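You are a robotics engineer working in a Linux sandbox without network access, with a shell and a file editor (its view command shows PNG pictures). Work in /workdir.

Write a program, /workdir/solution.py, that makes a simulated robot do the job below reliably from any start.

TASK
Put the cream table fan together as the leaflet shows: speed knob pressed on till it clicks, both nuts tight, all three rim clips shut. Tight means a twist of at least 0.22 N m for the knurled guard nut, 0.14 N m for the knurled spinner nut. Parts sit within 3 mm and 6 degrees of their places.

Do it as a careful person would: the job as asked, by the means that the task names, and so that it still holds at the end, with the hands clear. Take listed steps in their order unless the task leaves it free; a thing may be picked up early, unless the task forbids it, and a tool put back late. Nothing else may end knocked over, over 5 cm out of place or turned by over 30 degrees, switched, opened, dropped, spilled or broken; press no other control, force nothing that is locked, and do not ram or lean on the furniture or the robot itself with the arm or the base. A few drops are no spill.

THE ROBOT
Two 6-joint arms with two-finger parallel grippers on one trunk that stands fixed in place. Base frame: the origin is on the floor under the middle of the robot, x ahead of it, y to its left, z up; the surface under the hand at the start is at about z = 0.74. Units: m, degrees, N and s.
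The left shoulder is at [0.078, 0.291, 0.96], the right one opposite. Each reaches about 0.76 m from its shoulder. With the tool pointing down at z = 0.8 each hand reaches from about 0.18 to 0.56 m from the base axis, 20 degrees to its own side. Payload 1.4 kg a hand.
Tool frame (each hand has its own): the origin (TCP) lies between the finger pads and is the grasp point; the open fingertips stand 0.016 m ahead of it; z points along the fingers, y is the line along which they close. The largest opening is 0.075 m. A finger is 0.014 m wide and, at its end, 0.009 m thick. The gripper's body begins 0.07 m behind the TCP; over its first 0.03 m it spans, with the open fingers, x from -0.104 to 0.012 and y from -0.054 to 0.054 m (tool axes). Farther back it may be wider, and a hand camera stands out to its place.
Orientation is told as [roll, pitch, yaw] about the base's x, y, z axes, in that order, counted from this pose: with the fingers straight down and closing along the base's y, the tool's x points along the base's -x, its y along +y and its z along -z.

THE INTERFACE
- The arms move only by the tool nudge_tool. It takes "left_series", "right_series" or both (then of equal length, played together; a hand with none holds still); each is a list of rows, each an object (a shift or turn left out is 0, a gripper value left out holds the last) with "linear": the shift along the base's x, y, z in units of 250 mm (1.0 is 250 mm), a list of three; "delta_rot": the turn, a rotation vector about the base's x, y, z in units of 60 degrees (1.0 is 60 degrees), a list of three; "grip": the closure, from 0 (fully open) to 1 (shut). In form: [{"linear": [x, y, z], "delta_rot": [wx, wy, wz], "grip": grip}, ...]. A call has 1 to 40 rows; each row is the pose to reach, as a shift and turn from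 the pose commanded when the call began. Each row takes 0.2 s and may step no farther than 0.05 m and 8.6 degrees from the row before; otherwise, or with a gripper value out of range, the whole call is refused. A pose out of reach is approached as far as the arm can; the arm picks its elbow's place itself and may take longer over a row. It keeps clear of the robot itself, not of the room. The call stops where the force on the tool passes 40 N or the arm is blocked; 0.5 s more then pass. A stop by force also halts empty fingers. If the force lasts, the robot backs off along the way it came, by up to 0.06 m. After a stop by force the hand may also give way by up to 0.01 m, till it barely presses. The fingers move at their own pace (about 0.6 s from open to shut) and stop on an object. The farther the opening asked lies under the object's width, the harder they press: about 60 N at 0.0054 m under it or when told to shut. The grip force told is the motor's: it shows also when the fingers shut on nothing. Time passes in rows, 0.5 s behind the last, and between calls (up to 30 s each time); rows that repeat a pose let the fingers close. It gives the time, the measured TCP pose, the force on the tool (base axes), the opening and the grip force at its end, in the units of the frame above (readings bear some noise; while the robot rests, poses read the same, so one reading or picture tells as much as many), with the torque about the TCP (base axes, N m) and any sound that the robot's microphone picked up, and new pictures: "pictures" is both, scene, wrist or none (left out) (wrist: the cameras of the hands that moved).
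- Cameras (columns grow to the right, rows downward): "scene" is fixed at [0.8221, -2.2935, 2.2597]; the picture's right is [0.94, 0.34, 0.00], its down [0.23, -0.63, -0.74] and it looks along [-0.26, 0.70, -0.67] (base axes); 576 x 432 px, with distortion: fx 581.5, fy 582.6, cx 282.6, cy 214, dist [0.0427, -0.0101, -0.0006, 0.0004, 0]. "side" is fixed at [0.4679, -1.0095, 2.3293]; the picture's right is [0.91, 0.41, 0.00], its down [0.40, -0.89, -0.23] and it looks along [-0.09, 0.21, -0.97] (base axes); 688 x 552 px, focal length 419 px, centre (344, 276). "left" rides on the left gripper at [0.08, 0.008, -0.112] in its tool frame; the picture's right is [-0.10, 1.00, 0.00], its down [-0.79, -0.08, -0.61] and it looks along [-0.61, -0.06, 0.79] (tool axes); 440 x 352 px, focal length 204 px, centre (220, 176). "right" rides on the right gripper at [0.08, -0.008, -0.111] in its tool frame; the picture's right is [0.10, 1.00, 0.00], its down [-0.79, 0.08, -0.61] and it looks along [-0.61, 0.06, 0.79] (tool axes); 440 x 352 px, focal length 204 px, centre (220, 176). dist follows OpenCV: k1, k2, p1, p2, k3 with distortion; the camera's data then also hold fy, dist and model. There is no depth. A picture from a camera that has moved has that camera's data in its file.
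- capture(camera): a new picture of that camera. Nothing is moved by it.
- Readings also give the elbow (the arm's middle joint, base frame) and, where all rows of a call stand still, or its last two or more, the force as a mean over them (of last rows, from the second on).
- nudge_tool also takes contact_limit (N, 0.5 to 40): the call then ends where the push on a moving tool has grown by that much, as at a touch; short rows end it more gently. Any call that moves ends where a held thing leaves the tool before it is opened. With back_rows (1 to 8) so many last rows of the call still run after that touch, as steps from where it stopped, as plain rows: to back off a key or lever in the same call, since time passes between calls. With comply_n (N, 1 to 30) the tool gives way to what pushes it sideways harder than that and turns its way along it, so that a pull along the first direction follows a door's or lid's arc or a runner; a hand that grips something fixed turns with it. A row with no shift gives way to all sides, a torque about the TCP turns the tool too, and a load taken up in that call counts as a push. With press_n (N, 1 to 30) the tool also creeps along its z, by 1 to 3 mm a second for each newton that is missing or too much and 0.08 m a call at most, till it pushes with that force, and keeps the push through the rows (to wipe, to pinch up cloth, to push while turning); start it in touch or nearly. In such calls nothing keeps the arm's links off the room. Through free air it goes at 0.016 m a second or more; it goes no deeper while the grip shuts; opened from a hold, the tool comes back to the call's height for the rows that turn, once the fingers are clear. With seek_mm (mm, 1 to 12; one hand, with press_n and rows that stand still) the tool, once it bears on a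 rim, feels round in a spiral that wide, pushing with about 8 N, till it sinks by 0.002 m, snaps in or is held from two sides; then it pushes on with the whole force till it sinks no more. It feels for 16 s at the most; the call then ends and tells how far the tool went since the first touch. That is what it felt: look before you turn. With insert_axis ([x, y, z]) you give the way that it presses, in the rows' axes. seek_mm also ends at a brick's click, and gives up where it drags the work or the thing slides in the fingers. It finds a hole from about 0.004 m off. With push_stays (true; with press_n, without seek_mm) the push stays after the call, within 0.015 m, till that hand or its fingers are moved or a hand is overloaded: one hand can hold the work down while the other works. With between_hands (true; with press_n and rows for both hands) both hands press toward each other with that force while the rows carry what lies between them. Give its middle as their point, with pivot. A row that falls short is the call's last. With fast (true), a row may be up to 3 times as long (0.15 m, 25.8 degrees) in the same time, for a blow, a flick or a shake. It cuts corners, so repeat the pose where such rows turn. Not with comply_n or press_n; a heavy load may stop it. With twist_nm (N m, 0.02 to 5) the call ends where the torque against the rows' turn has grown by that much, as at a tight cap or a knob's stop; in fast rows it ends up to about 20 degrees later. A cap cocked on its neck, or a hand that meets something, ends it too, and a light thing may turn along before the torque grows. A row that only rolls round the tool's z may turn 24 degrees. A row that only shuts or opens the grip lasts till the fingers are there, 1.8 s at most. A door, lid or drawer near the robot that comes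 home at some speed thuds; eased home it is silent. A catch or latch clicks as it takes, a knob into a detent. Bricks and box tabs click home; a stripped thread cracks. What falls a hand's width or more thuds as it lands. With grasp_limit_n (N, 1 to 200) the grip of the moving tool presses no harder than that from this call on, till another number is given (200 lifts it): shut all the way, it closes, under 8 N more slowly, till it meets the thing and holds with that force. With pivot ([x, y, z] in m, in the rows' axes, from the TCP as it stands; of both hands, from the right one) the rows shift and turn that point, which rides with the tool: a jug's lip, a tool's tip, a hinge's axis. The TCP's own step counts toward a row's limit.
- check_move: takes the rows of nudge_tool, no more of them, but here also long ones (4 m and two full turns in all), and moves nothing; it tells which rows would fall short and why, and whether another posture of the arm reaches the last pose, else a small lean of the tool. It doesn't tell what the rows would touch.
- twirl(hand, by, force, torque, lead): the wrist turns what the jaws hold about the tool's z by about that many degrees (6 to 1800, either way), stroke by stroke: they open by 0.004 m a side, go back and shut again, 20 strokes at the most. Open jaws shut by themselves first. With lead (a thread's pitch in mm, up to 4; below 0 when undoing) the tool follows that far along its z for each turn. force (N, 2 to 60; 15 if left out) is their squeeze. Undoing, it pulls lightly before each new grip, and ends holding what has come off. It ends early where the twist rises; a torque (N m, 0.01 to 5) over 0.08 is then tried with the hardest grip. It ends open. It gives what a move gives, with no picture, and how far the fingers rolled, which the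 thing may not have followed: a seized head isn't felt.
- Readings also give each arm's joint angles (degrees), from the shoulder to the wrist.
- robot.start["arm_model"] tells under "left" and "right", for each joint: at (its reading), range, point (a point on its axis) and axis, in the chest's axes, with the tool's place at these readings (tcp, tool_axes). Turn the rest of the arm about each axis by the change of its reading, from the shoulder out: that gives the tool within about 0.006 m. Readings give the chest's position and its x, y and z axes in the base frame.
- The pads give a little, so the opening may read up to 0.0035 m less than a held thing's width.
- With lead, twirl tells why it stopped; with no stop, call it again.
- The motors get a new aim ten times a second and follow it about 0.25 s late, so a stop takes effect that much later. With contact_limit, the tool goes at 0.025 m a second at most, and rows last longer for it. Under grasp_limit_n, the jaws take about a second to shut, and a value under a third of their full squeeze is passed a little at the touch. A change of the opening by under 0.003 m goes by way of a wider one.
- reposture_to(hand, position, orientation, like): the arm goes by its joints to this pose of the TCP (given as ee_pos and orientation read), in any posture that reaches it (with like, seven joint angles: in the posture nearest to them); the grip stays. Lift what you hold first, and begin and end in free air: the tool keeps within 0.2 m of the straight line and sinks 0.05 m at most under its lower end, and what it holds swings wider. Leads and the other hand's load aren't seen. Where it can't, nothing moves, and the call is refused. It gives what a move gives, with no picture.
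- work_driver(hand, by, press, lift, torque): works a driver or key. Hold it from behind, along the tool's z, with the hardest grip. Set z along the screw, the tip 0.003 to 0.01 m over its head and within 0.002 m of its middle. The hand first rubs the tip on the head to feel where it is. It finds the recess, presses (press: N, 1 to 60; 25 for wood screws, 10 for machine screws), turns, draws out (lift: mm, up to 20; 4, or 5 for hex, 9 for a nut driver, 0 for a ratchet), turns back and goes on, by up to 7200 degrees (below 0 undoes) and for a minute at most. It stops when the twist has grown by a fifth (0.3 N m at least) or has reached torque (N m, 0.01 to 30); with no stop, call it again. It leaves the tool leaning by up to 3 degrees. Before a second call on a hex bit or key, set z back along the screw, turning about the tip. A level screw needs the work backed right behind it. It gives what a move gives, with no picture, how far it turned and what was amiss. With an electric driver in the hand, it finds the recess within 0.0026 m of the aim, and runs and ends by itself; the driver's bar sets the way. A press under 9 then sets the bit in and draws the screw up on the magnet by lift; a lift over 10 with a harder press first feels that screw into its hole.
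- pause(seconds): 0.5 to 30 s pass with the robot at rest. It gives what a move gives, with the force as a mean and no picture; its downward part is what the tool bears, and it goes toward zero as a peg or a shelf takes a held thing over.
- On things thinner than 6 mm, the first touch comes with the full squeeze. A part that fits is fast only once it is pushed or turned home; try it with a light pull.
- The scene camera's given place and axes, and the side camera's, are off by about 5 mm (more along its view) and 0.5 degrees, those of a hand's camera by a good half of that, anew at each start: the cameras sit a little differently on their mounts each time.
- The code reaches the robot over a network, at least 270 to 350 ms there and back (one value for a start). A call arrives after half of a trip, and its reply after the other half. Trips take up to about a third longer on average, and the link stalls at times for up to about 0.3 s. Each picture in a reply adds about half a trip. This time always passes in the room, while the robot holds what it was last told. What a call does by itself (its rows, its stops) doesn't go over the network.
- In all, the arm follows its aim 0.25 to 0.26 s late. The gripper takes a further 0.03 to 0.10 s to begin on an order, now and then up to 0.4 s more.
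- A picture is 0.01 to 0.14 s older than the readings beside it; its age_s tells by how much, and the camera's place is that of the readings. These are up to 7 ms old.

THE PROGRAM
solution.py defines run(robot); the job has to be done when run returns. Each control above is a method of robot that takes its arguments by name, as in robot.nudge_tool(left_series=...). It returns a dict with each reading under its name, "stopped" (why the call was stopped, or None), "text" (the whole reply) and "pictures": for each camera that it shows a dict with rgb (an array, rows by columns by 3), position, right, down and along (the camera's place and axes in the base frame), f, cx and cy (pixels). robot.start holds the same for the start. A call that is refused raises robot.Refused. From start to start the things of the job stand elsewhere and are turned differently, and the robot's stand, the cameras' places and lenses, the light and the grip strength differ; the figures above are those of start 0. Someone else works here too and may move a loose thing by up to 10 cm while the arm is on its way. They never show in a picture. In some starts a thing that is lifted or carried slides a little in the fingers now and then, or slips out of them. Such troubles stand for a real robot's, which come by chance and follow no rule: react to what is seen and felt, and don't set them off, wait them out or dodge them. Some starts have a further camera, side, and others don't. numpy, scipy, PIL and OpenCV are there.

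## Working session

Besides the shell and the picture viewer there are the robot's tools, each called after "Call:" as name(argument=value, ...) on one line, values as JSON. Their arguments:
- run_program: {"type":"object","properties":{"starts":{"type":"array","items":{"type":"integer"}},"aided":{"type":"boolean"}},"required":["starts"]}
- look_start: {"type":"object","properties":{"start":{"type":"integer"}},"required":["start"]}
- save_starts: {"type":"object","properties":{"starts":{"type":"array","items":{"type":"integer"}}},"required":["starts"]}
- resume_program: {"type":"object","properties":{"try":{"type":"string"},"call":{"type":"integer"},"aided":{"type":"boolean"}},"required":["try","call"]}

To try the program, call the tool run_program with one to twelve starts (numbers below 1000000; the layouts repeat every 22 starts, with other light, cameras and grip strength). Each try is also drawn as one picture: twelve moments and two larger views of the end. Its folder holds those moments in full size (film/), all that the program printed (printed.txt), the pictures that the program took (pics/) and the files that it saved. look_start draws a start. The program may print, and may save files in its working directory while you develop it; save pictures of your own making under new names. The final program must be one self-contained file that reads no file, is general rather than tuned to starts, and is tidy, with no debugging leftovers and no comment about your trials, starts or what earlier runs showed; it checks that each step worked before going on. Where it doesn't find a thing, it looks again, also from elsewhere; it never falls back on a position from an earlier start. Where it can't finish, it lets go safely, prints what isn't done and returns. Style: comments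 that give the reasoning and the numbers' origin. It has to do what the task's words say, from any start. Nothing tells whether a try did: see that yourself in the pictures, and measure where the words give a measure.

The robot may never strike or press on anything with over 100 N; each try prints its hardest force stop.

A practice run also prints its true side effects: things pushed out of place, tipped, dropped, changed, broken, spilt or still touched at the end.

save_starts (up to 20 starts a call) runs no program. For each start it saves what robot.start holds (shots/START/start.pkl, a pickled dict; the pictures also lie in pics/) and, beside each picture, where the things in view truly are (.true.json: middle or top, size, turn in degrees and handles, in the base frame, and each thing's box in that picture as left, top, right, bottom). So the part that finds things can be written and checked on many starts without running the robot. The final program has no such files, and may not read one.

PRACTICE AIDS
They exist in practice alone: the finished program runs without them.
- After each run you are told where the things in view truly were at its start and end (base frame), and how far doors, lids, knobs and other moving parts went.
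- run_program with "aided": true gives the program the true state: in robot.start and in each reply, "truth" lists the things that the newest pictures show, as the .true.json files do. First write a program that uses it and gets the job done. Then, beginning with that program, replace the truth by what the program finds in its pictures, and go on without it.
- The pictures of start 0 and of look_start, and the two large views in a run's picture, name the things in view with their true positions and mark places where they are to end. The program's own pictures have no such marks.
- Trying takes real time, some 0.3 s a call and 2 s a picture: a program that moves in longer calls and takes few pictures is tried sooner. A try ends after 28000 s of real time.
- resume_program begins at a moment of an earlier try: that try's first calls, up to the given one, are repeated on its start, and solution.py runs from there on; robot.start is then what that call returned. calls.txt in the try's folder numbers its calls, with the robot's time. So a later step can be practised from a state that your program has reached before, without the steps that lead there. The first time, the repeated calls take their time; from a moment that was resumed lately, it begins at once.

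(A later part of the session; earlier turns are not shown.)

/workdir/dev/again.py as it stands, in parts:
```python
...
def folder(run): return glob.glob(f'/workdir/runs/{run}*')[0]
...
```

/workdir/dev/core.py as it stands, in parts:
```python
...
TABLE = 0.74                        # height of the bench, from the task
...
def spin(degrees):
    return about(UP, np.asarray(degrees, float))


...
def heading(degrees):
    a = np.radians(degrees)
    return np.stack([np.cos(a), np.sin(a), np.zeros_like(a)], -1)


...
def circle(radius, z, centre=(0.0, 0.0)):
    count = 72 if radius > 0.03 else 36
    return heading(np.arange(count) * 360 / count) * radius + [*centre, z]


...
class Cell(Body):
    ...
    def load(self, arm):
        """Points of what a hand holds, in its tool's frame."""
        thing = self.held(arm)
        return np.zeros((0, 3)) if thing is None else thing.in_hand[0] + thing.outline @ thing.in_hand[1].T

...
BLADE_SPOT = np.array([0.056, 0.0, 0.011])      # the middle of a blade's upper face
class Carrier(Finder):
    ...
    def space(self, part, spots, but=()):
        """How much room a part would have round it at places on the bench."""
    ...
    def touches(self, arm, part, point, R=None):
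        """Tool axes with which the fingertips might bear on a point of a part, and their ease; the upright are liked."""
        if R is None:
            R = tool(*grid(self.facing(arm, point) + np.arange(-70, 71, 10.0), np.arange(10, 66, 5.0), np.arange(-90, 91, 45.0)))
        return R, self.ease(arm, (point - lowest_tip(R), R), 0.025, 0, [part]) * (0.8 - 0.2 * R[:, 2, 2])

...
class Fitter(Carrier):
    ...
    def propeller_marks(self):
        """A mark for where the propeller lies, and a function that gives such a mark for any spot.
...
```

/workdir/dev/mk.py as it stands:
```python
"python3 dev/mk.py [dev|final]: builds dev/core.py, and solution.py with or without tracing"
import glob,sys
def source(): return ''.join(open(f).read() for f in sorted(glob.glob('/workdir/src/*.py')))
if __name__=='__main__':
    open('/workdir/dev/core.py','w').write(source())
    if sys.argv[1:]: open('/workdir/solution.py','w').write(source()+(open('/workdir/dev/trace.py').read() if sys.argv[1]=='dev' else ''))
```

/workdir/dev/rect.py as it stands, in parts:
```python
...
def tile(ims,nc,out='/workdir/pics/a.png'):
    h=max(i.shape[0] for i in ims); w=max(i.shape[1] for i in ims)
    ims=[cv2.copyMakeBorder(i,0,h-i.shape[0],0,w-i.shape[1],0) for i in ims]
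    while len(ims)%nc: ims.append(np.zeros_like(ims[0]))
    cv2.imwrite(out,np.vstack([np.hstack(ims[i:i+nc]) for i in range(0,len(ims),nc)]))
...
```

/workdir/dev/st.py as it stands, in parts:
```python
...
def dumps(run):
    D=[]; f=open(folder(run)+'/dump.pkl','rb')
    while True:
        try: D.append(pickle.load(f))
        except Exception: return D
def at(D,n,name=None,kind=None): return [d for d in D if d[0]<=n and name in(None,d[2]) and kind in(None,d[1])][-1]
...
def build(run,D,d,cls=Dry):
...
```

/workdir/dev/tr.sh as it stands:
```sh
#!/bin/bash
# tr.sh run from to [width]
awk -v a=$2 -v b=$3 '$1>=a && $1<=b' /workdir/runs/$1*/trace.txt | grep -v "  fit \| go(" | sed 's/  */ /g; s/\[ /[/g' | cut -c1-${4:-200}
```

```bash
cd /workdir; export OMP_NUM_THREADS=1 OPENBLAS_NUM_THREADS=1; cat dev/dry.py | head -90; cat src/d_unknown.py | sed -n 1,75p
```

```text
"the whole job without physics or pictures: tests the planning on the true layouts"
import os,sys,json,glob,pickle,time; sys.path.insert(0,'/workdir/dev')
from core import *
import core
np.set_printoptions(linewidth=200,suppress=True,precision=3)
NAMES={'fan':'cream table fan','speed knob':'speed knob','rear guard':'rear guard','guard nut':'knurled guard nut','propeller':'blue propeller','spinner nut':'knurled spinner nut','front guard':'front guard'}
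def true_pose(T,t):
    x=T[NAMES[t.name]]; c=np.array(x['centre'])
    if t.name=='fan': c=c+0.03*heading(x['yaw']+90)
    return np.r_[c[:2],x['foot_top_z'][0]],spin(x['yaw']+(6 if t.name=='propeller' else 0))
def put(a,pose):
    q=a.solve(*pose); a.q=q-a.bias(q,0); a.aim=a.read=a.told.forward(a.q)[:2]
class Fake:
    Refused=ZeroDivisionError
    def __init__(s,k): s.start=pickle.load(open(f'/workdir/shots/{k}/start.pkl','rb'))
class Dry(Fitter):
    out=''; rows=0; calls=0; pics=0; near=None; turned=0; shut=()
    def play(s,arm,p,R,width=None,**o):
        s.rows+=len(p); s.calls+=1; stop=None
        P=np.r_[[arm.aim[0]],p]; Q=np.r_[[arm.aim[1]],R]
        assert norm(np.diff(P,axis=0)).max()<0.05 and np.degrees(norm(rotvec(Q[1:]@inverse(Q[:-1])))).max()<8.6
        arm.aim=arm.read=(p[-1],R[-1]); arm.q=arm.told.solve(*arm.read)
        if width is not None:
            arm.width=width
            if width==0 and o['grasp_limit_n']!=30:
                t=min(s.things[1:],key=lambda t:t.distance(arm.pose()[0][None])[0]); arm.width=s.holds[t].width
        if 'twist_nm' in o:
            s.turned+=1
            if s.turned%4==0 or o['twist_nm']>0.2: stop='torque'
        for t in s.things:
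            if t.holder: t.pose=compose(t.holder.pose(),t.in_hand)
        return {'stopped':stop,'heard':'snap','text':''}
    def look(s,arm): s.pics+=1; return None
    def confirm(s,*a): pass
    def track_fan(s,*a): pass
    def track_load(s,*a): pass
    def refit(s,t,*a):
        t.strayed=False; return True
    def locate(s,t,*a,**k): t.strayed=False; t.pose=(t.p,spin(t.yaw+s.random.uniform(-10,10))); return True
    def lift_off(s,*a): return False
    def measure_nut(s,arm,nut,place): s.place(nut,(s.fan.at(place),np.eye(3))); return 0
    def seated(s,part,seat,views,proud=0): s.place(part,(s.fan.at(seat),spin(part.yaw))); return True
    def is_shut(s,c,v): return c in s.shut
    def push_clip(s,c,l):
        m,arm,R=max((s.pusher(a,c) for a in s.arms),key=lambda w:w[0]); s.out+=' c%s%.1f'%(arm.name[0],m); super().push_clip(c,l); s.shut=(*s.shut,c)
    def pick(s,part,plan):
        s.out+=' %s:%s%.1f/%d'%(part.name[:3],plan.arm.name[0],plan.mark,s.holds[part].cost[plan.row,0]/.003+.5); super().pick(part,plan)
    def drag(s,d):
        v=d.hubs[-1]-d.hubs[0]; a=np.radians(bearing(v)-s.propeller.yaw-d.blade)
        s.out+=' DRAG:%s%d@%d,dn%d,m%.1f'%(d.arm.name[0],norm(v)*1000,bearing(v),11*np.cos(a)-15*np.sin(a),d.mark); super().drag(d)
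    def follow(s,*a,push=0,**k): return super().follow(*a,**k)
    def lean_on(s,arm,push=0):
        if push>9: s.sounds+='snap'; s.out+=' press:%s%d'%(arm.name[0],np.degrees(np.arccos(-arm.pose()[1][2,2])))
        return super().lean_on(arm,push)
    def track_clips(s,*a): pass
    def set_down(s,*a): s.out+='>'; super().set_down(*a)
    def stroke_ease(s,*a):
        r=super().stroke_ease(*a); s.out+=' s%d'%r[0]; return r
    def watch(s,*a,**k):
        r=super().watch(*a,**k); s.out+='' if r else '-w'; return r
core.fit=lambda *a,**k:Fit(None,0)
def layout(k,shift=(-0.008,0,0)):
    T={}
    for f in glob.glob(f'/workdir/shots/{k}/pics/*.true.json')+glob.glob(f'/workdir/shots/{k+22}/pics/*.true.json'):
        for x in json.load(open(f))['things']: T.setdefault(x['name'],x)
    b=Dry(Fake(k))
    for t in b.things: p,R=true_pose(T,t); t.pose=(p+shift,R)
    for a in b.arms: put(a,(np.array([0.26,0.38*a.side,1.03]),tool(15*a.side,8)))
    f=f'/workdir/dev/state/cl_{k%22}.pkl'
    if os.path.exists(f):
        P,(corner,field,voxel)=pickle.load(open(f,'rb'))
        for t in b.things: t.pose=(np.r_[P[t.name][0][:2],TABLE],P[t.name][1])
        b.clutter=lambda points: ndimage.map_coordinates(field, np.moveaxis((points - corner) / voxel, -1, 0), order=1, mode="nearest")
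    else:
        x=T['leaflet']; u,v=np.meshgrid(np.linspace(-.2,.2,30),np.linspace(-.18,.18,30)); y=x['yaw']
        tree=cKDTree(np.array(x['centre'])+shift+u.reshape(-1,1)*heading(y)+v.reshape(-1,1)*(heading(y+90)+UP)*0.707)
        b.clutter=lambda p:np.minimum(tree.query(p,distance_upper_bound=0.1)[0],0.1)-0.012
    b.add_to_area([circle(t.radius,0,t.p[:2]) for t in b.things]+[b.fan.at(circle(0.03,0,STEM[:2]))])
    return b
if __name__=='__main__':
  for k in map(int,sys.argv[1:]):
    b=layout(k); t0=time.time()
    try:
        for step in (b.fit_knob,b.fit_rear_guard,b.fit_guard_nut,b.fit_propeller,b.fit_spinner,b.fit_front_guard,b.shut_clips,b.clear_hands): step()
    except Trouble as e: b.out+=' !!! '+str(e)
    print(k,b.out,'| %d calls %d pics %ds'%(b.calls,b.pics,time.time()-t0),flush=True)


# ---------------------------------------------------------------- whatever else stands on the bench

def sweep(views, covers, x, y, heights):
    """How well the views agree on the texture at each point of a grid over the bench.

    They agree where there is a surface. The mark is their mean correlation, scaled by how many see the point."""
    images = []
    for view in views:
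        images.append(np.log(view.levels() + 12))
        images[-1][view.hidden(covers)] = np.nan
    blur = lambda image: cv2.GaussianBlur(image, (7, 7), 0)
    power = lambda image: cv2.transform(image * image, np.full((1, 3), 1 / 3))
    marks = []
    for height in heights:
        total, own, count = np.zeros((len(x), len(y), 3), np.float32), 0.0, 0
        for view, image in zip(views, images):
            lens = np.c_[view.f * np.eye(3, 2), np.r_[view.centre, 1]]
            offset = np.array([x[0], y[0], TABLE + height]) - view.p
            layer = cv2.warpPerspective(image, lens @ view.R.T @ np.c_[[0, y[1] - y[0], 0], [x[1] - x[0], 0, 0], offset],
                                        (len(y), len(x)), flags=cv2.INTER_LINEAR | cv2.WARP_INVERSE_MAP,
                                        borderValue=(np.nan,) * 4)
            layer -= blur(layer)
            contrast = blur(power(layer))
            # From farther than 0.55 m a pixel is larger than a cell. A contrast under 3 % is grain.
            distance = np.sqrt((x[:, None] - view.p[0]) ** 2 + (y - view.p[1]) ** 2 + offset[2] ** 2)
            seen = np.isfinite(contrast) & (distance > 0.17) & (distance < 0.55)
            layer = cv2.patchNaNs(layer, 0) * np.where(seen, (contrast + 0.03 ** 2) ** -0.5, 0)[..., None]
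            total, own, count = total + layer, own + power(layer), count + seen
        agreement = blur((power(total) - own) / np.maximum(count * (count - 1), 1))
        marks.append(agreement * np.sqrt(np.clip(count - 1, 0, 9)) * (count > 2))
    return np.array(marks)


def without_specks(mask, least):
    """A mask without its connected pieces of fewer than so many cells."""
    pieces = ndimage.label(mask, np.ones((3,) * mask.ndim))[0]
    return mask & (np.bincount(pieces.ravel())[pieces] >= least)


VOXEL, CORNER = 0.005, np.array([0.0, -0.8, TABLE])     # of the clutter's relief


def relief(points):
    """The height, in voxels, of the highest point over each place of the bench."""
    top = np.zeros((240, 320), np.float32)
    cells = ((points - CORNER) / VOXEL).round().astype(int)
    cells = cells[((cells[:, :2] >= 0) & (cells[:, :2] < top.shape)).all(1)]
    np.maximum.at(top, (cells[:, 0], cells[:, 1]), cells[:, 2])
    # A plain face shows only its edges: gaps of up to 5 cm are closed.
    return cv2.morphologyEx(top, cv2.MORPH_CLOSE, cv2.getStructuringElement(cv2.MORPH_ELLIPSE, (11, 11)))


def relief_distance(top):
    """Distance function of a relief; all under it is taken for solid."""
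    air = np.maximum(np.arange(100), 1) > top[..., None]
    air[0, 0, 0] = False
    field = ndimage.distance_transform_edt(air, VOXEL).astype(np.float32)
    return lambda points: ndimage.map_coordinates(field, np.moveaxis((points - CORNER) / VOXEL, -1, 0), order=1, mode="nearest")


def find_surfaces(views, covers):
    """Points on what stands on the bench outside the covers."""
    x, y, heights = np.arange(0.2, 0.9, 0.003), np.arange(-0.55, 0.6, 0.003), np.arange(0, 0.27, 0.004)
    marks = sweep(views, covers, x, y, heights)
    # Chance agreement stays under 0.6. The best match of each column counts, and over it any good one: a rod
    # may hang over a housing.
    solid = (marks > 0.6) & (marks == ndimage.maximum_filter1d(marks, 7, 0))
    solid &= np.arange(len(heights))[:, None, None] >= marks.argmax(0)
    solid[heights < 0.012] = False      # what is flatter is in nobody's way
    k, i, j = np.nonzero(without_specks(ndimage.maximum_filter1d(solid, 3, 0), 70) & solid)
    return np.c_[x[i], y[j], TABLE + heights[k]]
```

```bash
cd /workdir; export OMP_NUM_THREADS=1 OPENBLAS_NUM_THREADS=1; python3 dev/mk.py dev; cat > /tmp/a5.py <<'E'
import sys; sys.path.insert(0,'/workdir/dev')
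from st import *
np.set_printoptions(linewidth=200,suppress=True,precision=3)
run='032_start128'; D=dumps(run); b=build(run,D,at(D,114))
p=b.propeller
mark,worth=b.propeller_marks(); print(mark, b.area)
nuts=[b.nut,b.spinner]
print('space here',b.space(p,p.p[None],nuts), b.clutter(p.p+[0,0,0.01]))
for blade in (0,120,240):
    for arm in b.arms:
        R,e=b.touches(arm,p,p.at(spin(blade)@BLADE_SPOT)); print(blade,arm.name,e.max(),(e>0).sum())
for way in range(90,271,15):
    hubs=p.p+np.arange(0,0.26,0.02)[:,None]*heading(way)
    print(way,(1000*b.space(p,hubs,nuts)).round(0),np.array([worth(h) for h in hubs[2::2]]).round(2))
top=np.load(folder(run)+'/clutter.npy'); print(top.shape)
E
python3 /tmp/a5.py
```

```text
-0.4875147752971132 [[ 0.834 -0.108]
 [ 0.834 -0.101]
 [ 0.833 -0.094]
 [ 0.831 -0.088]
 [ 0.829 -0.081]
 [ 0.827 -0.075]
 [ 0.824 -0.069]
 [ 0.82  -0.063]
 [ 0.816 -0.058]
 [ 0.811 -0.053]
 [ 0.806 -0.049]
 [ 0.545  0.168]
 [ 0.542  0.171]
 [ 0.538  0.172]
 [ 0.535  0.173]
 [ 0.531  0.174]
 [ 0.527  0.173]
 [ 0.523  0.172]
 [ 0.52   0.171]
 [ 0.332  0.061]
 [ 0.325  0.057]
 [ 0.319  0.052]
 [ 0.313  0.047]
 [ 0.307  0.041]
 [ 0.302  0.034]
 [ 0.298  0.027]
 [ 0.294  0.02 ]
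 [ 0.291  0.012]
 [ 0.288  0.005]
 [ 0.287 -0.003]
 [ 0.286 -0.011]
 [ 0.285 -0.019]
 [ 0.286 -0.028]
 [ 0.287 -0.036]
 [ 0.288 -0.044]
 [ 0.291 -0.051]
 [ 0.294 -0.059]
 [ 0.298 -0.066]
 [ 0.302 -0.073]
 [ 0.307 -0.08 ]
 [ 0.313 -0.086]
 [ 0.449 -0.233]
 [ 0.453 -0.237]
 [ 0.605 -0.346]
 [ 0.612 -0.35 ]
 [ 0.619 -0.354]
 [ 0.626 -0.357]
 [ 0.633 -0.359]
 [ 0.641 -0.361]
 [ 0.649 -0.362]
 [ 0.657 -0.362]
 [ 0.664 -0.362]
 [ 0.672 -0.361]
 [ 0.68  -0.359]
 [ 0.687 -0.357]
 [ 0.695 -0.354]
 [ 0.702 -0.35 ]
 [ 0.708 -0.346]
 [ 0.714 -0.341]
 [ 0.72  -0.336]
 [ 0.726 -0.33 ]
 [ 0.73  -0.324]
 [ 0.735 -0.317]
 [ 0.738 -0.31 ]
 [ 0.827 -0.14 ]
 [ 0.829 -0.134]
 [ 0.831 -0.128]
 [ 0.833 -0.121]
 [ 0.834 -0.114]]Traceback (most recent call last):
  File "/tmp/a5.py", line 8, in <module>
    print('space here',b.space(p,p.p[None],nuts), b.clutter(p.p+[0,0,0.01]))
                                                  ~~~~~~~~~^^^^^^^^^^^^^^^^
  File "/workdir/dev/core.py", line 1001, in <lambda>
    return lambda points: ndimage.map_coordinates(field, np.moveaxis((points - CORNER) / VOXEL, -1, 0), order=1, mode="nearest")
                          ~~~~~~~~~~~~~~~~~~~~~~~^^^^^^^^^^^^^^^^^^^^^^^^^^^^^^^^^^^^^^^^^^^^^^^^^^^^^^^^^^^^^^^^^^^^^^^^^^^^^^^
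    raise RuntimeError('input and output rank must be > 0')
RuntimeError: input and output rank must be > 0
```

```bash
cd /workdir; export OMP_NUM_THREADS=1 OPENBLAS_NUM_THREADS=1; cat > dev/top.py <<'E'
"top view of a state: top(b) -> image; x up, y left, 1 px = 1.5 mm"
import sys; sys.path.insert(0,'/workdir/dev')
from st import *
def top(b,label=''):
    s=0.0015; x,y=np.meshgrid(np.arange(0.95,0.1,-s),np.arange(0.5,-0.5,-s),indexing='ij')
    im=np.full(x.shape+(3,),60,np.uint8)
    for h in np.arange(0.005,0.3,0.01):
        d=b.clutter(np.stack([x,y,0*x+TABLE+h],-1)); im[d<0.002]=(60,60+int(h*600),min(255,150+int(h*600)))
    px=lambda p:np.c_[(0.5-p[:,1])/s,(0.95-p[:,0])/s].round().astype(np.int32)
    cv2.polylines(im,[px(b.area)],True,(0,160,0))
    for t in b.things:
        P=px(t.at(t.outline)); cv2.polylines(im,[cv2.convexHull(P)],True,(255,255,255)); cv2.putText(im,t.name[:4],tuple(map(int,px(t.p[None])[0])),0,0.4,(0,255,255))
    for k in (0,120,240): cv2.circle(im,tuple(map(int,px(b.propeller.at(spin(k)@BLADE_SPOT)[None])[0])),4,(255,100,0),-1)
    cv2.polylines(im,[px(b.fan.at(circle(0.09,0)))],True,(150,150,150))
    cv2.putText(im,label,(4,14),0,0.5,(0,255,255))
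    return im
if __name__=='__main__':
    ims=[]
    for a in sys.argv[1:]:
        run,n=a.split(':'); D=dumps(run); ims.append(top(build(run,D,at(D,int(n))),a))
    tile(ims,min(3,len(ims)))
E
python3 dev/top.py 032_start128:114; sed -i 's/print(mark, b.area)/print(mark)/; s/, b.clutter(p.p+\[0,0,0.01\]))/)/' /tmp/a5.py; python3 /tmp/a5.py
```

```text
-0.4875147752971132
space here [0.026]
0 left -4.599522992210328 0
0 right -4.599522992210328 0
120 left -0.13838925850329759 0
120 right -0.01779563668265875 0
240 left -4.599522992210328 0
240 right 0.17901299072888335 2
90 [   26.    22.    17. -1000. -1000. -1000. -1000. -1000. -1000. -1000. -1000. -1000. -1000.] [-0.53 -0.59 -0.61 -0.55 -0.5  -0.46]
105 [   26.    27.    27.    12. -1000. -1000. -1000. -1000. -1000. -1000. -1000. -1000. -1000.] [-0.49 -0.51 -0.5  -0.41 -0.32 -0.23]
120 [   26.    32.    35.    24.    11.    -1. -1000. -1000. -1000. -1000. -1000. -1000. -1000.] [-0.45 -0.42  0.27  0.58  0.41  0.61]
135 [26. 31. 39. 37. 29. 24. 20. 19. 22. 23. 23. 23. 23.] [-0.41 -0.34  0.14  0.78  1.07  1.74]
150 [26. 26. 29. 34. 23. 13.  4. -2. -6. -6. -4.  1.  3.] [-0.38 -0.27 -0.17 -0.08  0.35  0.88]
165 [ 26.  21.  19.  18.   9.  -7. -22. -35. -46. -53. -56. -54. -48.] [-0.35 -0.22 -0.09  0.    0.    0.  ]
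180 [ 26.  16.   8.   3.  -1. -19. -38. -57. -76. -87. -87. -87. -87.] [-0.33 -0.18 -0.03  0.    0.    0.  ]
195 [ 26.  12.  -1. -12. -21. -28. -38. -57. -76. -87. -87. -87. -87.] [-0.33 -0.17 -0.01  0.    0.    0.  ]
210 [ 26.   9.  -8. -24. -39. -52. -62. -70. -74. -74. -69. -61. -57.] [-0.33 -0.18 -0.03  0.    0.    0.  ]
225 [ 26.   6. -13. -32. -50. -68. -78. -77. -71. -71. -71. -71. -81.] [-0.35 -0.21 -0.08  0.    0.    0.39]
240 [ 26.   6. -14. -34. -54. -74. -81. -71. -71. -71. -71. -71. -71.] [-0.38 -0.27  1.65  2.08  2.1   2.11]
255 [   26.     7.   -12.   -31.   -49.   -66.   -81.   -81.   -71.   -71. -1000. -1000. -1000.] [-0.41 -0.34  1.23  1.26  1.67  1.68]
270 [   26.     9.    -7.   -22.   -36. -1000. -1000. -1000. -1000. -1000. -1000. -1000. -1000.] [-0.45 -0.42  0.27  0.27  0.22  0.04]
(240, 320)
```

View /workdir/pics/a.png

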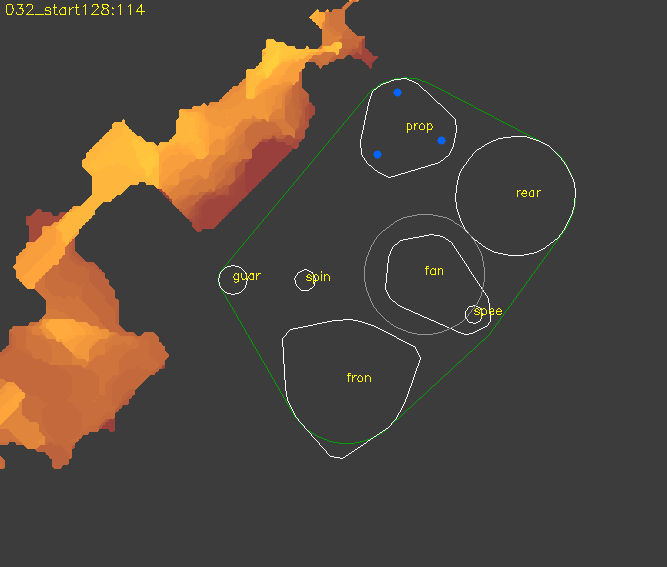

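```bash
cd /workdir; cat src/e_shapes.py; sed -n 1,58p src/a_base.py
```

```text
# ---------------------------------------------------------------- the fan and its parts
# Sizes in m, measured in close pictures of the hands' cameras. Each thing has its origin in the
# middle of its foot; the fan has it under the shaft, with x along the hinge and the nose at -y.

STEM = np.array([0.0, -0.0976, 0.023])      # foot of the knob's stem
STEM_TOP = 0.033
FACE = 0.1495                               # the motor's face
PIN = 0.027                                 # a pin stands so far to either side on the face, along x
BOSS_TOP = 0.163                            # thread of the guard nut
COLLAR_TOP = 0.1675                         # the propeller rests here
SHAFT_TOP = 0.2025                          # thread of the spinner nut
BLADE = np.array([[17, -8, 3], [50, -35, 5], [63, -32, 7], [74, -16, 10], [76.5, -1, 12.5], [74, 21, 15.5],
                  [66, 37, 18.5], [49.5, 45.5, 23], [20, 7, 22]]) / 1000
CLIP_TURNS = (90.0, 210.0, 330.0)           # the first clip goes to the fan's back
CAP = lathe((0.0247, 0.0437), (0.0247, 0.054), (0.022, 0.0565))    # on the front guard
CAGE = np.array([0.0935, 0.0935, 0.056])                            # half axes of the two guards together
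HINGE = np.array([0.0955, 0.0, 0.006])      # of a clip that lies along x
CLIP_ANGLES = np.array([0.0, 28, 40, 55, 70, 85, 100, 110])     # from under 25 degrees a clip snaps shut


class Thing:
    """A part: how it looks, what room it takes and where it is."""

    def __init__(self, name, shape, sign, bodies, radius, height, period=None, turn_in=None, extra=()):
        self.name, self.shape, self.sign, self.bodies = name, shape, sign, bodies
        self.radius, self.height = radius, height
        self.period = period    # degrees after which it looks the same; None for a round thing
        self.turn_in = turn_in  # tells the turn of a thing whose outline does not
        self.pose = None
        self.strayed = False    # it is no longer at its pose
        self.holder = None      # the arm that holds it
        self.in_hand = self.as_gripped = None   # its pose in that tool's frame: now, and when gripped or after a slide
        self.on_fan = None      # its pose in the fan's frame, once it has been put there
        self.outline = np.concatenate([cloud[::1 + len(cloud) // 30] for cloud in shape.solids + shape.marks + list(extra)])
        self.span = norm(self.outline[:, :2]).max() + 0.005

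    @property
    def p(self):
        return self.pose[0]

    @property
    def yaw(self):
        return float(bearing(self.pose[1][:, 0]))

    @property
    def tilt(self):
        return float(np.degrees(np.arccos(min(self.pose[1][2, 2], 1))))

    def at(self, local):
        return self.pose[0] + np.asarray(local) @ self.pose[1].T

    def distance(self, points, bodies=None):
        local = (points - self.pose[0]) @ self.pose[1]
        # Far from the thing, its distance need not be exact.
        found = np.maximum(norm(local[..., :2]) - self.span, local[..., 2] - self.height)
        near = found < 0.12
        found[near] = np.min([body(local[near]) for body in bodies or self.bodies], 0)
        return found

    def covers(self):
        return [self.at(solid) for solid in self.shape.solids]


def make_fan():
    base = np.r_[lathe((0.0626, 0.001), (0.0626, 0.013), (0.0606, 0.0226)),
                 lathe((0.0344, 0.001), (0.0344, 0.013), (0.0322, 0.0226), centre=(0, -0.0876))]
    motor = lathe((0.035, 0.072), (0.041, 0.088), (0.041, 0.143), (0.0385, FACE))
    yoke = [block((s * 0.0425, s * 0.0485), (-0.0118, 0.0118), (0.0226, 0.117)) for s in (1, -1)]
    hinge = [lathe((0.0096, s * 0.0485), (0.0096, s * 0.0563))[:, [2, 0, 1]] + [0, 0, 0.1043] for s in (1, -1)]
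    shape = Shape([base, motor, lathe((0.0036, COLLAR_TOP), (0.0036, SHAFT_TOP))] + yoke,
                  hinge + [lathe((0.0145, FACE), (0.0145, BOSS_TOP)),
                           lathe((0.003, STEM[2]), (0.003, STEM_TOP), centre=STEM[:2])],
                  [(circle(0.0385, FACE), 1)])
    bodies = [tube(0, 0.063, 0, 0.023), tube(0, 0.049, 0, 0.023, (0, -0.044)), tube(0, 0.035, 0, 0.023, (0, -0.088)),
              tube(0, 0.003, 0, STEM_TOP, STEM[:2]), tube(0, 0.041, 0.07, FACE), tube(0, 0.015, 0.1, BOSS_TOP),
              tube(0, 0.004, 0.1, SHAFT_TOP), box([0, 0, 0.06], [0.057, 0.012, 0.057])]
    sign = Sign(0.02, CREAM, [base], limit=0.3)
    return Thing("fan", shape, sign, bodies, 0.063, SHAFT_TOP, 360)


def make_knob():
    shape = Shape([lathe((0.0133, 0.0008), (0.0133, 0.0165), (0.0122, 0.018))], rings=[(circle(0.0122, 0.018), 0)])
    return Thing("speed knob", shape, Sign(0.014, BLUE, shape.solids), [tube(0, 0.0133, 0, 0.018)], 0.0133, 0.018)


def pin_holes_turn(views, pose, turns, covers):
    """By which of the turns the rear guard lies off a pose: its two pin holes are darker than the plate round them."""
    spots = np.r_[circle(0.0012, 0.0015, (PIN, 0))[::6], circle(0.005, 0.0015, (PIN, 0))[::6]]
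    points = pose[0] + spots @ inverse(pose[1] @ spin(np.r_[turns, turns + 180]))
    light = np.array([tint_at([view], points, LIGHT, covers) for view in views])
    dark = np.clip(np.nan_to_num(light[..., 6:].mean(2) - light[..., :6].mean(2)), -0.2, 0.2)
    return summit(turns, dark.reshape(-1, len(turns)).sum(0))


def make_rear_guard():
    pin_holes = [(circle(0.0024, 0.0015, (x, 0)), -1) for x in (PIN, -PIN)]
    shape = Shape(marks=[lathe((0.0899, 0.0315), (0.0899, 0.033))],
                  rings=[(circle(0.0364, 0.0015), 1), (circle(0.0147, 0.0015), -1), (circle(0.0847, 0.032), -1),
                         (circle(0.0599, 0.0024), WIRE), (circle(0.0768, 0.0116), WIRE)] + pin_holes)
    bodies = [tube(0, 0.066, 0, 0.004), tube(0.066, 0.08, 0.002, 0.014), tube(0.08, 0.09, 0.012, 0.034)]
    sign = Sign(0.0015, LIGHT, [circle(0.0364, 0)], holes=[circle(0.0147, 0)])
    return Thing("rear guard", shape, sign, bodies, 0.09, 0.034, 180, pin_holes_turn, [circle(0.06, 0), circle(0.077, 0.01)])


def make_guard_nut():
    shape = Shape([lathe((0.0221, 0), (0.0221, 0.0148))], rings=[(circle(0.0156, 0.0148), 0)])
    return Thing("guard nut", shape, Sign(0.012, -LIGHT, shape.solids), [tube(0, 0.0222, 0, 0.015)], 0.0222, 0.015)


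def make_propeller():
    shape = Shape([lathe((0.0198, 0), (0.0198, 0.0255))] + [BLADE @ spin(a).T for a in (0, 120, 240)],
                  rings=[(circle(0.0198, 0.0255), 0), (circle(0.0037, 0.0255), -1)])
    # A blade is steep at the hub and flattens outward: two slabs stand for it.
    slabs = [box(spin(a) @ [x, y, 0.013], half, spin(a) @ about([1, 0, 0], slope)) for a in (0, 120, 240)
             for x, y, half, slope in ((0.028, 0, [0.01, 0.018, 0.001], 35), (0.057, 0.004, [0.02, 0.04, 0.002], 13))]
    return Thing("propeller", shape, Sign(0.015, BLUE, shape.solids), [tube(0, 0.02, 0, 0.0255)] + slabs, 0.077, 0.0255, 120)


def make_spinner():
    shape = Shape([lathe((0.015, 0.0016), (0.0158, 0.0139), (0.0121, 0.019))], rings=[(circle(0.0121, 0.019), 0)])
    sign = Sign(0.015, CREAM, [circle(0.015, 0)], limit=0.25)
    return Thing("spinner nut", shape, sign, [tube(0, 0.0152, 0, 0.019)], 0.0152, 0.019)


TAB_SEEN = 0.45     # a tab in plain sight gets a mark of 0.6 to 0.9, and the bench or the floor under 0.3


def tab_marks(views, pose, bearings, angles, covers):
    """How a clip's tab would stand out (-1 to 1), for each bearing on the guard and each angle; and from how many pixels.

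    At an angle of 0 the tab hangs down from its hinge, shut. It is blue, or white in glare."""
    # Rows across the tab, which is 16 mm wide: two points beside it, five on it, and two beside it.
    across, along = np.meshgrid([-13, -11.5, -6, -3, 0, 3, 6, 11.5, 13], np.linspace(-17, -5, 5))
    tab = np.c_[0 * across.ravel(), across.ravel(), along.ravel()] / 1000
    R = spin(bearings)[:, None] @ about([0, -1, 0], np.asarray(angles, float))
    local = ((spin(bearings) @ HINGE)[:, None, None] + tab @ inverse(R)).reshape(R.shape[:2] + across.shape + (3,))
    points = pose[0] + local @ pose[1].T
    marks, pixels = np.zeros((2,) + R.shape[:2])
    for view in views:
        tint = tint_at([view], points.reshape(-1, len(tab), 3), 1.5 * BLUE + LIGHT, covers).reshape(points.shape[:-1])
        contrast = tint[..., 2:7].mean(-1) - np.maximum(tint[..., :2].mean(-1), tint[..., 7:].mean(-1))
        # Nothing counts that is seen through the cage, for which an ellipsoid stands.
        sight = pose[1].T @ (view.p - pose[0]) - local[..., 4, :]
        start, way = local[..., 4, :] / CAGE, unit(sight / CAGE)
        contrast[norm(start + np.maximum(-(start * way).sum(-1), 0)[..., None] * way) < 1] = np.nan
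        area = 0.016 * 0.018 * np.abs((unit(sight) * R[..., None, :, 0]).sum(-1)) * (view.f / norm(sight)) ** 2
        marks += (area * np.nan_to_num(np.clip(contrast / 0.25, -1, 1))).mean(-1)
        pixels += (area * np.isfinite(contrast)).mean(-1)
    return marks / (pixels + 40), pixels      # a few pixels prove little


def tabs_turn(views, pose, turns, covers):
    """By which of the turns the front guard lies off a pose: only its clips show that, whether open or shut."""
    marks = [tab_marks(views, pose, turns + clip, CLIP_ANGLES, covers)[0].max(1) for clip in CLIP_TURNS]
    marks = np.maximum(marks, 0).sum(0)
    return summit(turns, marks) if marks.max() > TAB_SEEN else None


def make_front_guard():
    shape = Shape(marks=[CAP, lathe((0.0927, 0.0008), (0.0927, 0.0062))],
                  rings=[(circle(0.058, 0.0388), WIRE), (circle(0.0772, 0.0279), WIRE)])
    dome = [(0.0935, 0.007), (0.087, 0.019), (0.079, 0.029), (0.068, 0.035), (0.055, 0.041), (0.036, 0.044), (0.025, 0.0565)]
    clips = [box(spin(a) @ [0.106, 0, 0.008], [0.013, 0.009, 0.007], spin(a)) for a in CLIP_TURNS]
    sign = Sign(0.0565, BLUE, [circle(0.0235, 0)])
    tab_ends = [block([0.115], (-0.009, 0.009), (0.004, 0.014)) @ spin(a).T for a in CLIP_TURNS]
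    return Thing("front guard", shape, sign, [tube(0, r, 0, z) for r, z in dome] + clips, 0.0935, 0.0565, 120, tabs_turn, tab_ends)
from functools import lru_cache

import cv2
import numpy as np
from scipy import ndimage, sparse
from scipy.spatial import cKDTree
from scipy.spatial.distance import cdist
from scipy.spatial.transform import Rotation

HANDS = ("left", "right")
UP = np.array([0.0, 0.0, 1.0])
TABLE = 0.74                        # height of the bench, from the task
DOWN = np.diag([-1.0, 1.0, -1.0])   # tool axes at orientation [0, 0, 0]
OPEN = 0.075                        # widest opening of the fingers
REAL_JOINTS = [0, 1, 3, 4, 5, 6]    # the readings list a third joint that does not move


class Trouble(Exception):
    """A step that cannot be done."""


# ---------------------------------------------------------------- geometry

def norm(v):
    return np.linalg.norm(v, axis=-1)


def unit(v):
    return np.asarray(v) / np.maximum(norm(v), 1e-12)[..., None]


def turn(rotvec):
    """Rotation matrices of rotation vectors (radians)."""
    rotvec = np.asarray(rotvec, float)
    return Rotation.from_rotvec(rotvec.reshape(-1, 3)).as_matrix().reshape(rotvec.shape + (3,))


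def rotvec(R):
    return Rotation.from_matrix(np.reshape(R, (-1, 3, 3))).as_rotvec().reshape(np.shape(R)[:-1])


def about(axis, degrees):
    return turn(np.radians(degrees)[..., None] * np.asarray(axis, float))


def spin(degrees):
    return about(UP, np.asarray(degrees, float))


def inverse(R):
    return np.swapaxes(R, -1, -2)


def apply(R, v):
    return np.einsum("...ij,...j->...i", R, v)


def wrap(degrees, period=360.0):
```

```bash
cd /workdir; for r in runs/032_*; do echo "$r: $(grep -c . $r/trace.txt)"; grep -A12 " drag(Drag" $r/trace.txt | grep "drag(Drag\|refit(prop\|confirm(prop" | sed 's/  */ /g' | cut -c1-190; grep "locate(propeller" $r/trace.txt | tail -n +2 | sed 's/  */ /g' | cut -c1-190; done
```

```text
runs/032_start114: 870
 296 806 drag(Drag(2.08 right b240 [ 0. -70. 0.]))
 302 826 refit(propeller,(v),(0.004,0.004,0.001,0,0,3),(8,6,4,3,2,1.5)) -> True [669.7 -50.1 738.7] y12.9 t0.0 err[-2.6 1.5 -1.3] y0.5 tt0 
 302 826 confirm(propeller,(v)) -> None [669.7 -50.1 738.7] y12.9 t0.0 err[-2.6 1.5 -1.3] y0.5 tt0 
 310 845 refit(propeller,(v),(0.006,0.006,0.001,0,0,4),(10,8,6,4,3,2,1.5)) -> False [ 666.1 -112.9 738.7] y12.9 t0.0 err[ -3.7 -16.3 -1.3] y-4.5 tt0 
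 329 890 locate(propeller,(v,v,v,v)) -> False [ 666.1 -112.9 738.7] y12.9 t0.0 
 399 1024 locate(propeller,(v,v,v,v,v,v,v)) -> True [665.8 -94.6 739.9] y17.2 t0.0 
runs/032_start120: 976
 336 882 drag(Drag(2.08 left b0 [-77.9 45. 0. ]))
 341 896 refit(propeller,(v),(0.004,0.004,0.001,0,0,3),(8,6,4,3,2,1.5)) -> True [715.3 0.8 739.8] y79.3 t0.0 err[ 1. 1.8 -0.2] y-0.1 tt0 
 341 896 confirm(propeller,(v)) -> None [715.3 0.8 739.8] y79.3 t0.0 err[ 1. 1.8 -0.2] y-0.1 tt0 
 349 917 refit(propeller,(v),(0.006,0.006,0.001,0,0,4),(10,8,6,4,3,2,1.5)) -> True [639. 36.5 741.1] y77.2 t0.0 err[1.4 0.8 1.1] y-0.3 tt0 
runs/032_start121: 809
 300 775 drag(Drag(2.08 right b240 [ -28.5 -106.3 0. ]))
 305 788 refit(propeller,(v),(0.004,0.004,0.001,0,0,3),(8,6,4,3,2,1.5)) -> True [701.9 -61.6 739.8] y10.2 t0.0 err[-3.2 1.7 -0.2] y0.4 tt0 
 305 788 confirm(propeller,(v)) -> None [701.9 -61.6 739.8] y10.2 t0.0 err[-3.2 1.7 -0.2] y0.4 tt0 
 313 808 refit(propeller,(v),(0.006,0.006,0.001,0,0,4),(10,8,6,4,3,2,1.5)) -> True [ 674.6 -154.4 739.7] y12.9 t0.0 err[-5.6 1.3 -0.3] y1.1 tt0 
runs/032_start123: 824
 336 888 drag(Drag(1.01 left b120 [-91.9 91.9 0. ]))
 342 907 refit(propeller,(v),(0.004,0.004,0.001,0,0,3),(8,6,4,3,2,1.5)) -> True [692.2 -73.3 738.7] y23.9 t0.0 err[ 3.2 -5.9 -1.3] y0.2 tt0 
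 342 907 confirm(propeller,(v)) -> None [692.2 -73.3 738.7] y23.9 t0.0 err[ 3.2 -5.9 -1.3] y0.2 tt0 
 352 934 refit(propeller,(v),(0.006,0.006,0.001,0,0,4),(10,8,6,4,3,2,1.5)) -> True [604.1 14. 739.2] y25.6 t0.0 err[ 2.6 -6.1 -0.8] y-0.0 tt0 
runs/032_start124: 787
 296 786 drag(Drag(1.97 left b120 [-26. -15. 0.]))
 301 800 refit(propeller,(v),(0.004,0.004,0.001,0,0,3),(8,6,4,3,2,1.5)) -> True [692.2 -55.9 739.5] y10.2 t0.0 err[-2.8 1.1 -0.5] y0.0 tt0 
 301 800 confirm(propeller,(v)) -> None [692.2 -55.9 739.5] y10.2 t0.0 err[-2.8 1.1 -0.5] y0.0 tt0 
 309 818 refit(propeller,(v),(0.006,0.006,0.001,0,0,4),(10,8,6,4,3,2,1.5)) -> True [682.2 -62.2 740.6] y14.0 t0.0 err[-4.7 1.7 0.6] y-0.2 tt0 
runs/032_start125: 930
 337 894 drag(Drag(2.08 right b240 [-12.9 -48.3 0. ]))
 343 913 refit(propeller,(v),(0.004,0.004,0.001,0,0,3),(8,6,4,3,2,1.5)) -> True [677.2 -35.6 739.9] y12.6 t0.0 err[-3.3 1.3 -0.1] y0.4 tt0 
 343 913 confirm(propeller,(v)) -> None [677.2 -35.6 739.9] y12.6 t0.0 err[-3.3 1.3 -0.1] y0.4 tt0 
 352 936 refit(propeller,(v),(0.006,0.006,0.001,0,0,4),(10,8,6,4,3,2,1.5)) -> True [663.5 -67.3 740. ] y15.7 t0.0 err[-3.6 1.8 0. ] y0.6 tt0 
runs/032_start126: 818
 322 863 drag(Drag(2.08 right b240 [-18.1 -67.6 0. ]))
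 328 881 refit(propeller,(v),(0.004,0.004,0.001,0,0,3),(8,6,4,3,2,1.5)) -> True [687.6 -33.9 739.7] y12.8 t0.0 err[-3. 3. -0.3] y0.8 tt0 
 328 881 confirm(propeller,(v)) -> None [687.6 -33.9 739.7] y12.8 t0.0 err[-3. 3. -0.3] y0.8 tt0 
 337 904 refit(propeller,(v),(0.006,0.006,0.001,0,0,4),(10,8,6,4,3,2,1.5)) -> True [668.1 -85.5 739.6] y15.3 t0.0 err[-3.4 2.8 -0.4] y0.2 tt0 
runs/032_start127: 822
runs/032_start128: 470
runs/032_start129: 890
runs/032_start130: 935
 373 968 drag(Drag(2.08 right b240 [ -33.6 -125.6 0. ]))
 378 981 drag(Drag(2.08 right b240 [ -33.6 -125.6 0. ]))
 381 989 refit(propeller,(v),(0.004,0.004,0.001,0,0,3),(8,6,4,3,2,1.5)) -> True [719.3 -97.5 738.6] y9.4 t0.0 err[-3.6 2.5 -1.4] y-0.7 tt0 
 381 989 confirm(propeller,(v)) -> None [719.3 -97.5 738.6] y9.4 t0.0 err[-3.6 2.5 -1.4] y-0.7 tt0 
 389 1010 refit(propeller,(v),(0.006,0.006,0.001,0,0,4),(10,8,6,4,3,2,1.5)) -> True [ 688.3 -209.5 738.6] y12.4 t0.0 err[-2.8 1. -1.4] y-0.6 tt0 
runs/032_start131: 544
```

```bash
cd /workdir; grep -H "slipped\|left the tool\|shifted in\|not where it was" runs/0{27,28,30,32}_*/printed.txt | cut -c1-190; dev/tr.sh 032_start130 366 380 250; grep -H TRUTH runs/032_*/trace.txt | sed 's/  */ /g' | cut -c1-200
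```

```text
runs/027_start0/printed.txt:fit_knob: the speed knob is not where it was
runs/027_start1/printed.txt:fit_knob: the fan is not where it was
runs/027_start1/printed.txt:fit_guard_nut: the guard nut is not where it was
runs/027_start1/printed.txt:fit_guard_nut: the guard nut has slipped out of the fingers
runs/027_start1/printed.txt:fit_guard_nut: the guard nut has slipped out of the fingers
runs/027_start1/printed.txt:fit_front_guard: the front guard has slipped out of the fingers
runs/027_start1/printed.txt:fit_front_guard: the front guard has slipped out of the fingers
runs/027_start1/printed.txt:fit_front_guard: the fan is not where it was
runs/027_start1/printed.txt:fit_front_guard: the front guard is not where it was
runs/028_start22/printed.txt:fit_rear_guard: the rear guard has shifted in the fingers
runs/028_start22/printed.txt:fit_rear_guard: the fan is not where it was
runs/028_start22/printed.txt:fit_rear_guard: the rear guard is not where it was
runs/028_start24/printed.txt:fit_guard_nut: the guard nut is not where it was
runs/028_start31/printed.txt:fit_front_guard: the front guard has slipped out of the fingers
runs/030_start69/printed.txt:fit_knob: the speed knob is not where it was
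runs/030_start75/printed.txt:fit_propeller: the propeller is not where it was
runs/030_start76/printed.txt:fit_knob: the speed knob is not where it was
runs/030_start84/printed.txt:fit_rear_guard: the rear guard is not where it was
runs/030_start87/printed.txt:fit_knob: the speed knob is not where it was
runs/032_start125/printed.txt:fit_rear_guard: the rear guard is not where it was
runs/032_start130/printed.txt:fit_guard_nut: the guard nut is not where it was
runs/032_start130/printed.txt:fit_propeller: the right hand was stopped in row 4 (right hand): the held thing left the tool; the commanded pose is now the measured one
runs/032_start131/printed.txt:fit_guard_nut: the guard nut is not where it was
runs/032_start131/printed.txt:fit_propeller: the propeller is not where it was
 366 954 settle(right,[0.498 -0.128 0.913],.) -> 0.00167 
 367 956 grip(right,0,50) -> {} w42.7 F52.9 
 368 958 lean_on(right,4) -> {} p[498.1 -127.9 913. ] F[0.8, 1.1, 3.9] 
 369 963 !! right stopped in row 11 (right hand): the torque grew by the amount asked; the commanded pose is now the measured one | stopped in row 11 (right hand): the torque grew by the amount asked; the commanded pose is now the measured one F [-1.
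 369 963 swing(right,50) -> stopped T[0.1, -0.06, 0.0] az48 
 370 965 lean_on(right) -> {} p[498. -127.2 913.5] F[-0.8, -0.8, 0.9] 
 371 966 grip(right,0.0562) -> {} w56.9 F0.1 
 373 968 track_fan((v)) -> None [499.6 -125.3 740.8] y-38.6 t0.0 err[0.8 -1. 0.8] y2.3 tt0 
 373 968 refit(guard nut,(v),(0.0005,0.0005,0.002,1,1,0)) -> True [499.8 -125.3 891.7] y-0.0 t0.2 err[1.3 -1.1 -0.3] tt0 | on fan [0.1 0.1 150.9] true [-0.2 -0.2 152. ] y-104 
 373 968 measure_nut(right,guard nut,[0. 0. 0.151]) -> 0.0002367 
 373 968 fit_propeller()
 373 968 plan_drag(f) -> Drag(2.08 right b240 [-33.6 -125.6 0. ]) 
 373 968 drag(Drag(2.08 right b240 [-33.6 -125.6 0. ]))
 373 968 touch(right,.,propeller,[-0.028 -0.048 0.011],0.007,f)
 374 974 grip(right,0,30) -> {} w6.5 F41.9 
 375 976 !! right stopped in row 4 (right hand): the held thing left the tool; the commanded pose is now the measured one | stopped in row 4 (right hand): the held thing left the tool; the commanded pose is now the measured one F [1.6, 0.7, 1.7] T [0
 375 976 XX go the right hand was stopped in row 4 (right hand): the held thing left the tool; the commanded pose is now the measured one
 375 976 XX touch the right hand was stopped in row 4 (right hand): the held thing left the tool; the commanded pose is now the measured one
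 375 976 XX drag the right hand was stopped in row 4 (right hand): the held thing left the tool; the commanded pose is now the measured one
 375 976 XX fit_propeller the right hand was stopped in row 4 (right hand): the held thing left the tool; the commanded pose is now the measured one
 376 976 clear_hands()
 378 981 fit_propeller()
 378 981 plan_drag(f) -> Drag(2.08 right b240 [-33.6 -125.6 0. ]) 
 378 981 drag(Drag(2.08 right b240 [-33.6 -125.6 0. ]))
 378 981 touch(right,.,propeller,[-0.028 -0.048 0.011],0.007,f)
runs/032_start125/trace.txt: 104 229 TRUTH rear guard fresh [0.583, -0.272, 0.757] z [0.74, 0.774] yaw -44.0 tilt 0 from fan [ 239.1 -112.7 17. ]
runs/032_start130/trace.txt: 183 400 TRUTH guard nut fresh [0.528, 0.173, 0.747] z [0.74, 0.755] yaw 149.0 tilt 0 from fan [-161.5 239.4 7. ]
runs/032_start131/trace.txt: 146 314 TRUTH guard nut fresh [0.508, 0.162, 0.747] z [0.74, 0.755] yaw -115.0 tilt 0 from fan [ 128.3 -175.5 7. ]
runs/032_start131/trace.txt: 406 1031 TRUTH propeller fresh [0.73, -0.11, 0.753] z [0.74, 0.766] yaw 53.0 tilt 0 from fan [-218. -122.7 13. ]
runs/032_start131/trace.txt: 409 1040 TRUTH propeller fresh [0.73, -0.11, 0.753] z [0.74, 0.766] yaw 54.0 tilt 0 from fan [-218. -122.7 13. ]
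runs/032_start131/trace.txt: 420 1066 TRUTH propeller fresh [0.73, -0.11, 0.753] z [0.74, 0.766] yaw 54.0 tilt 0 from fan [-218. -122.7 13. ]
```

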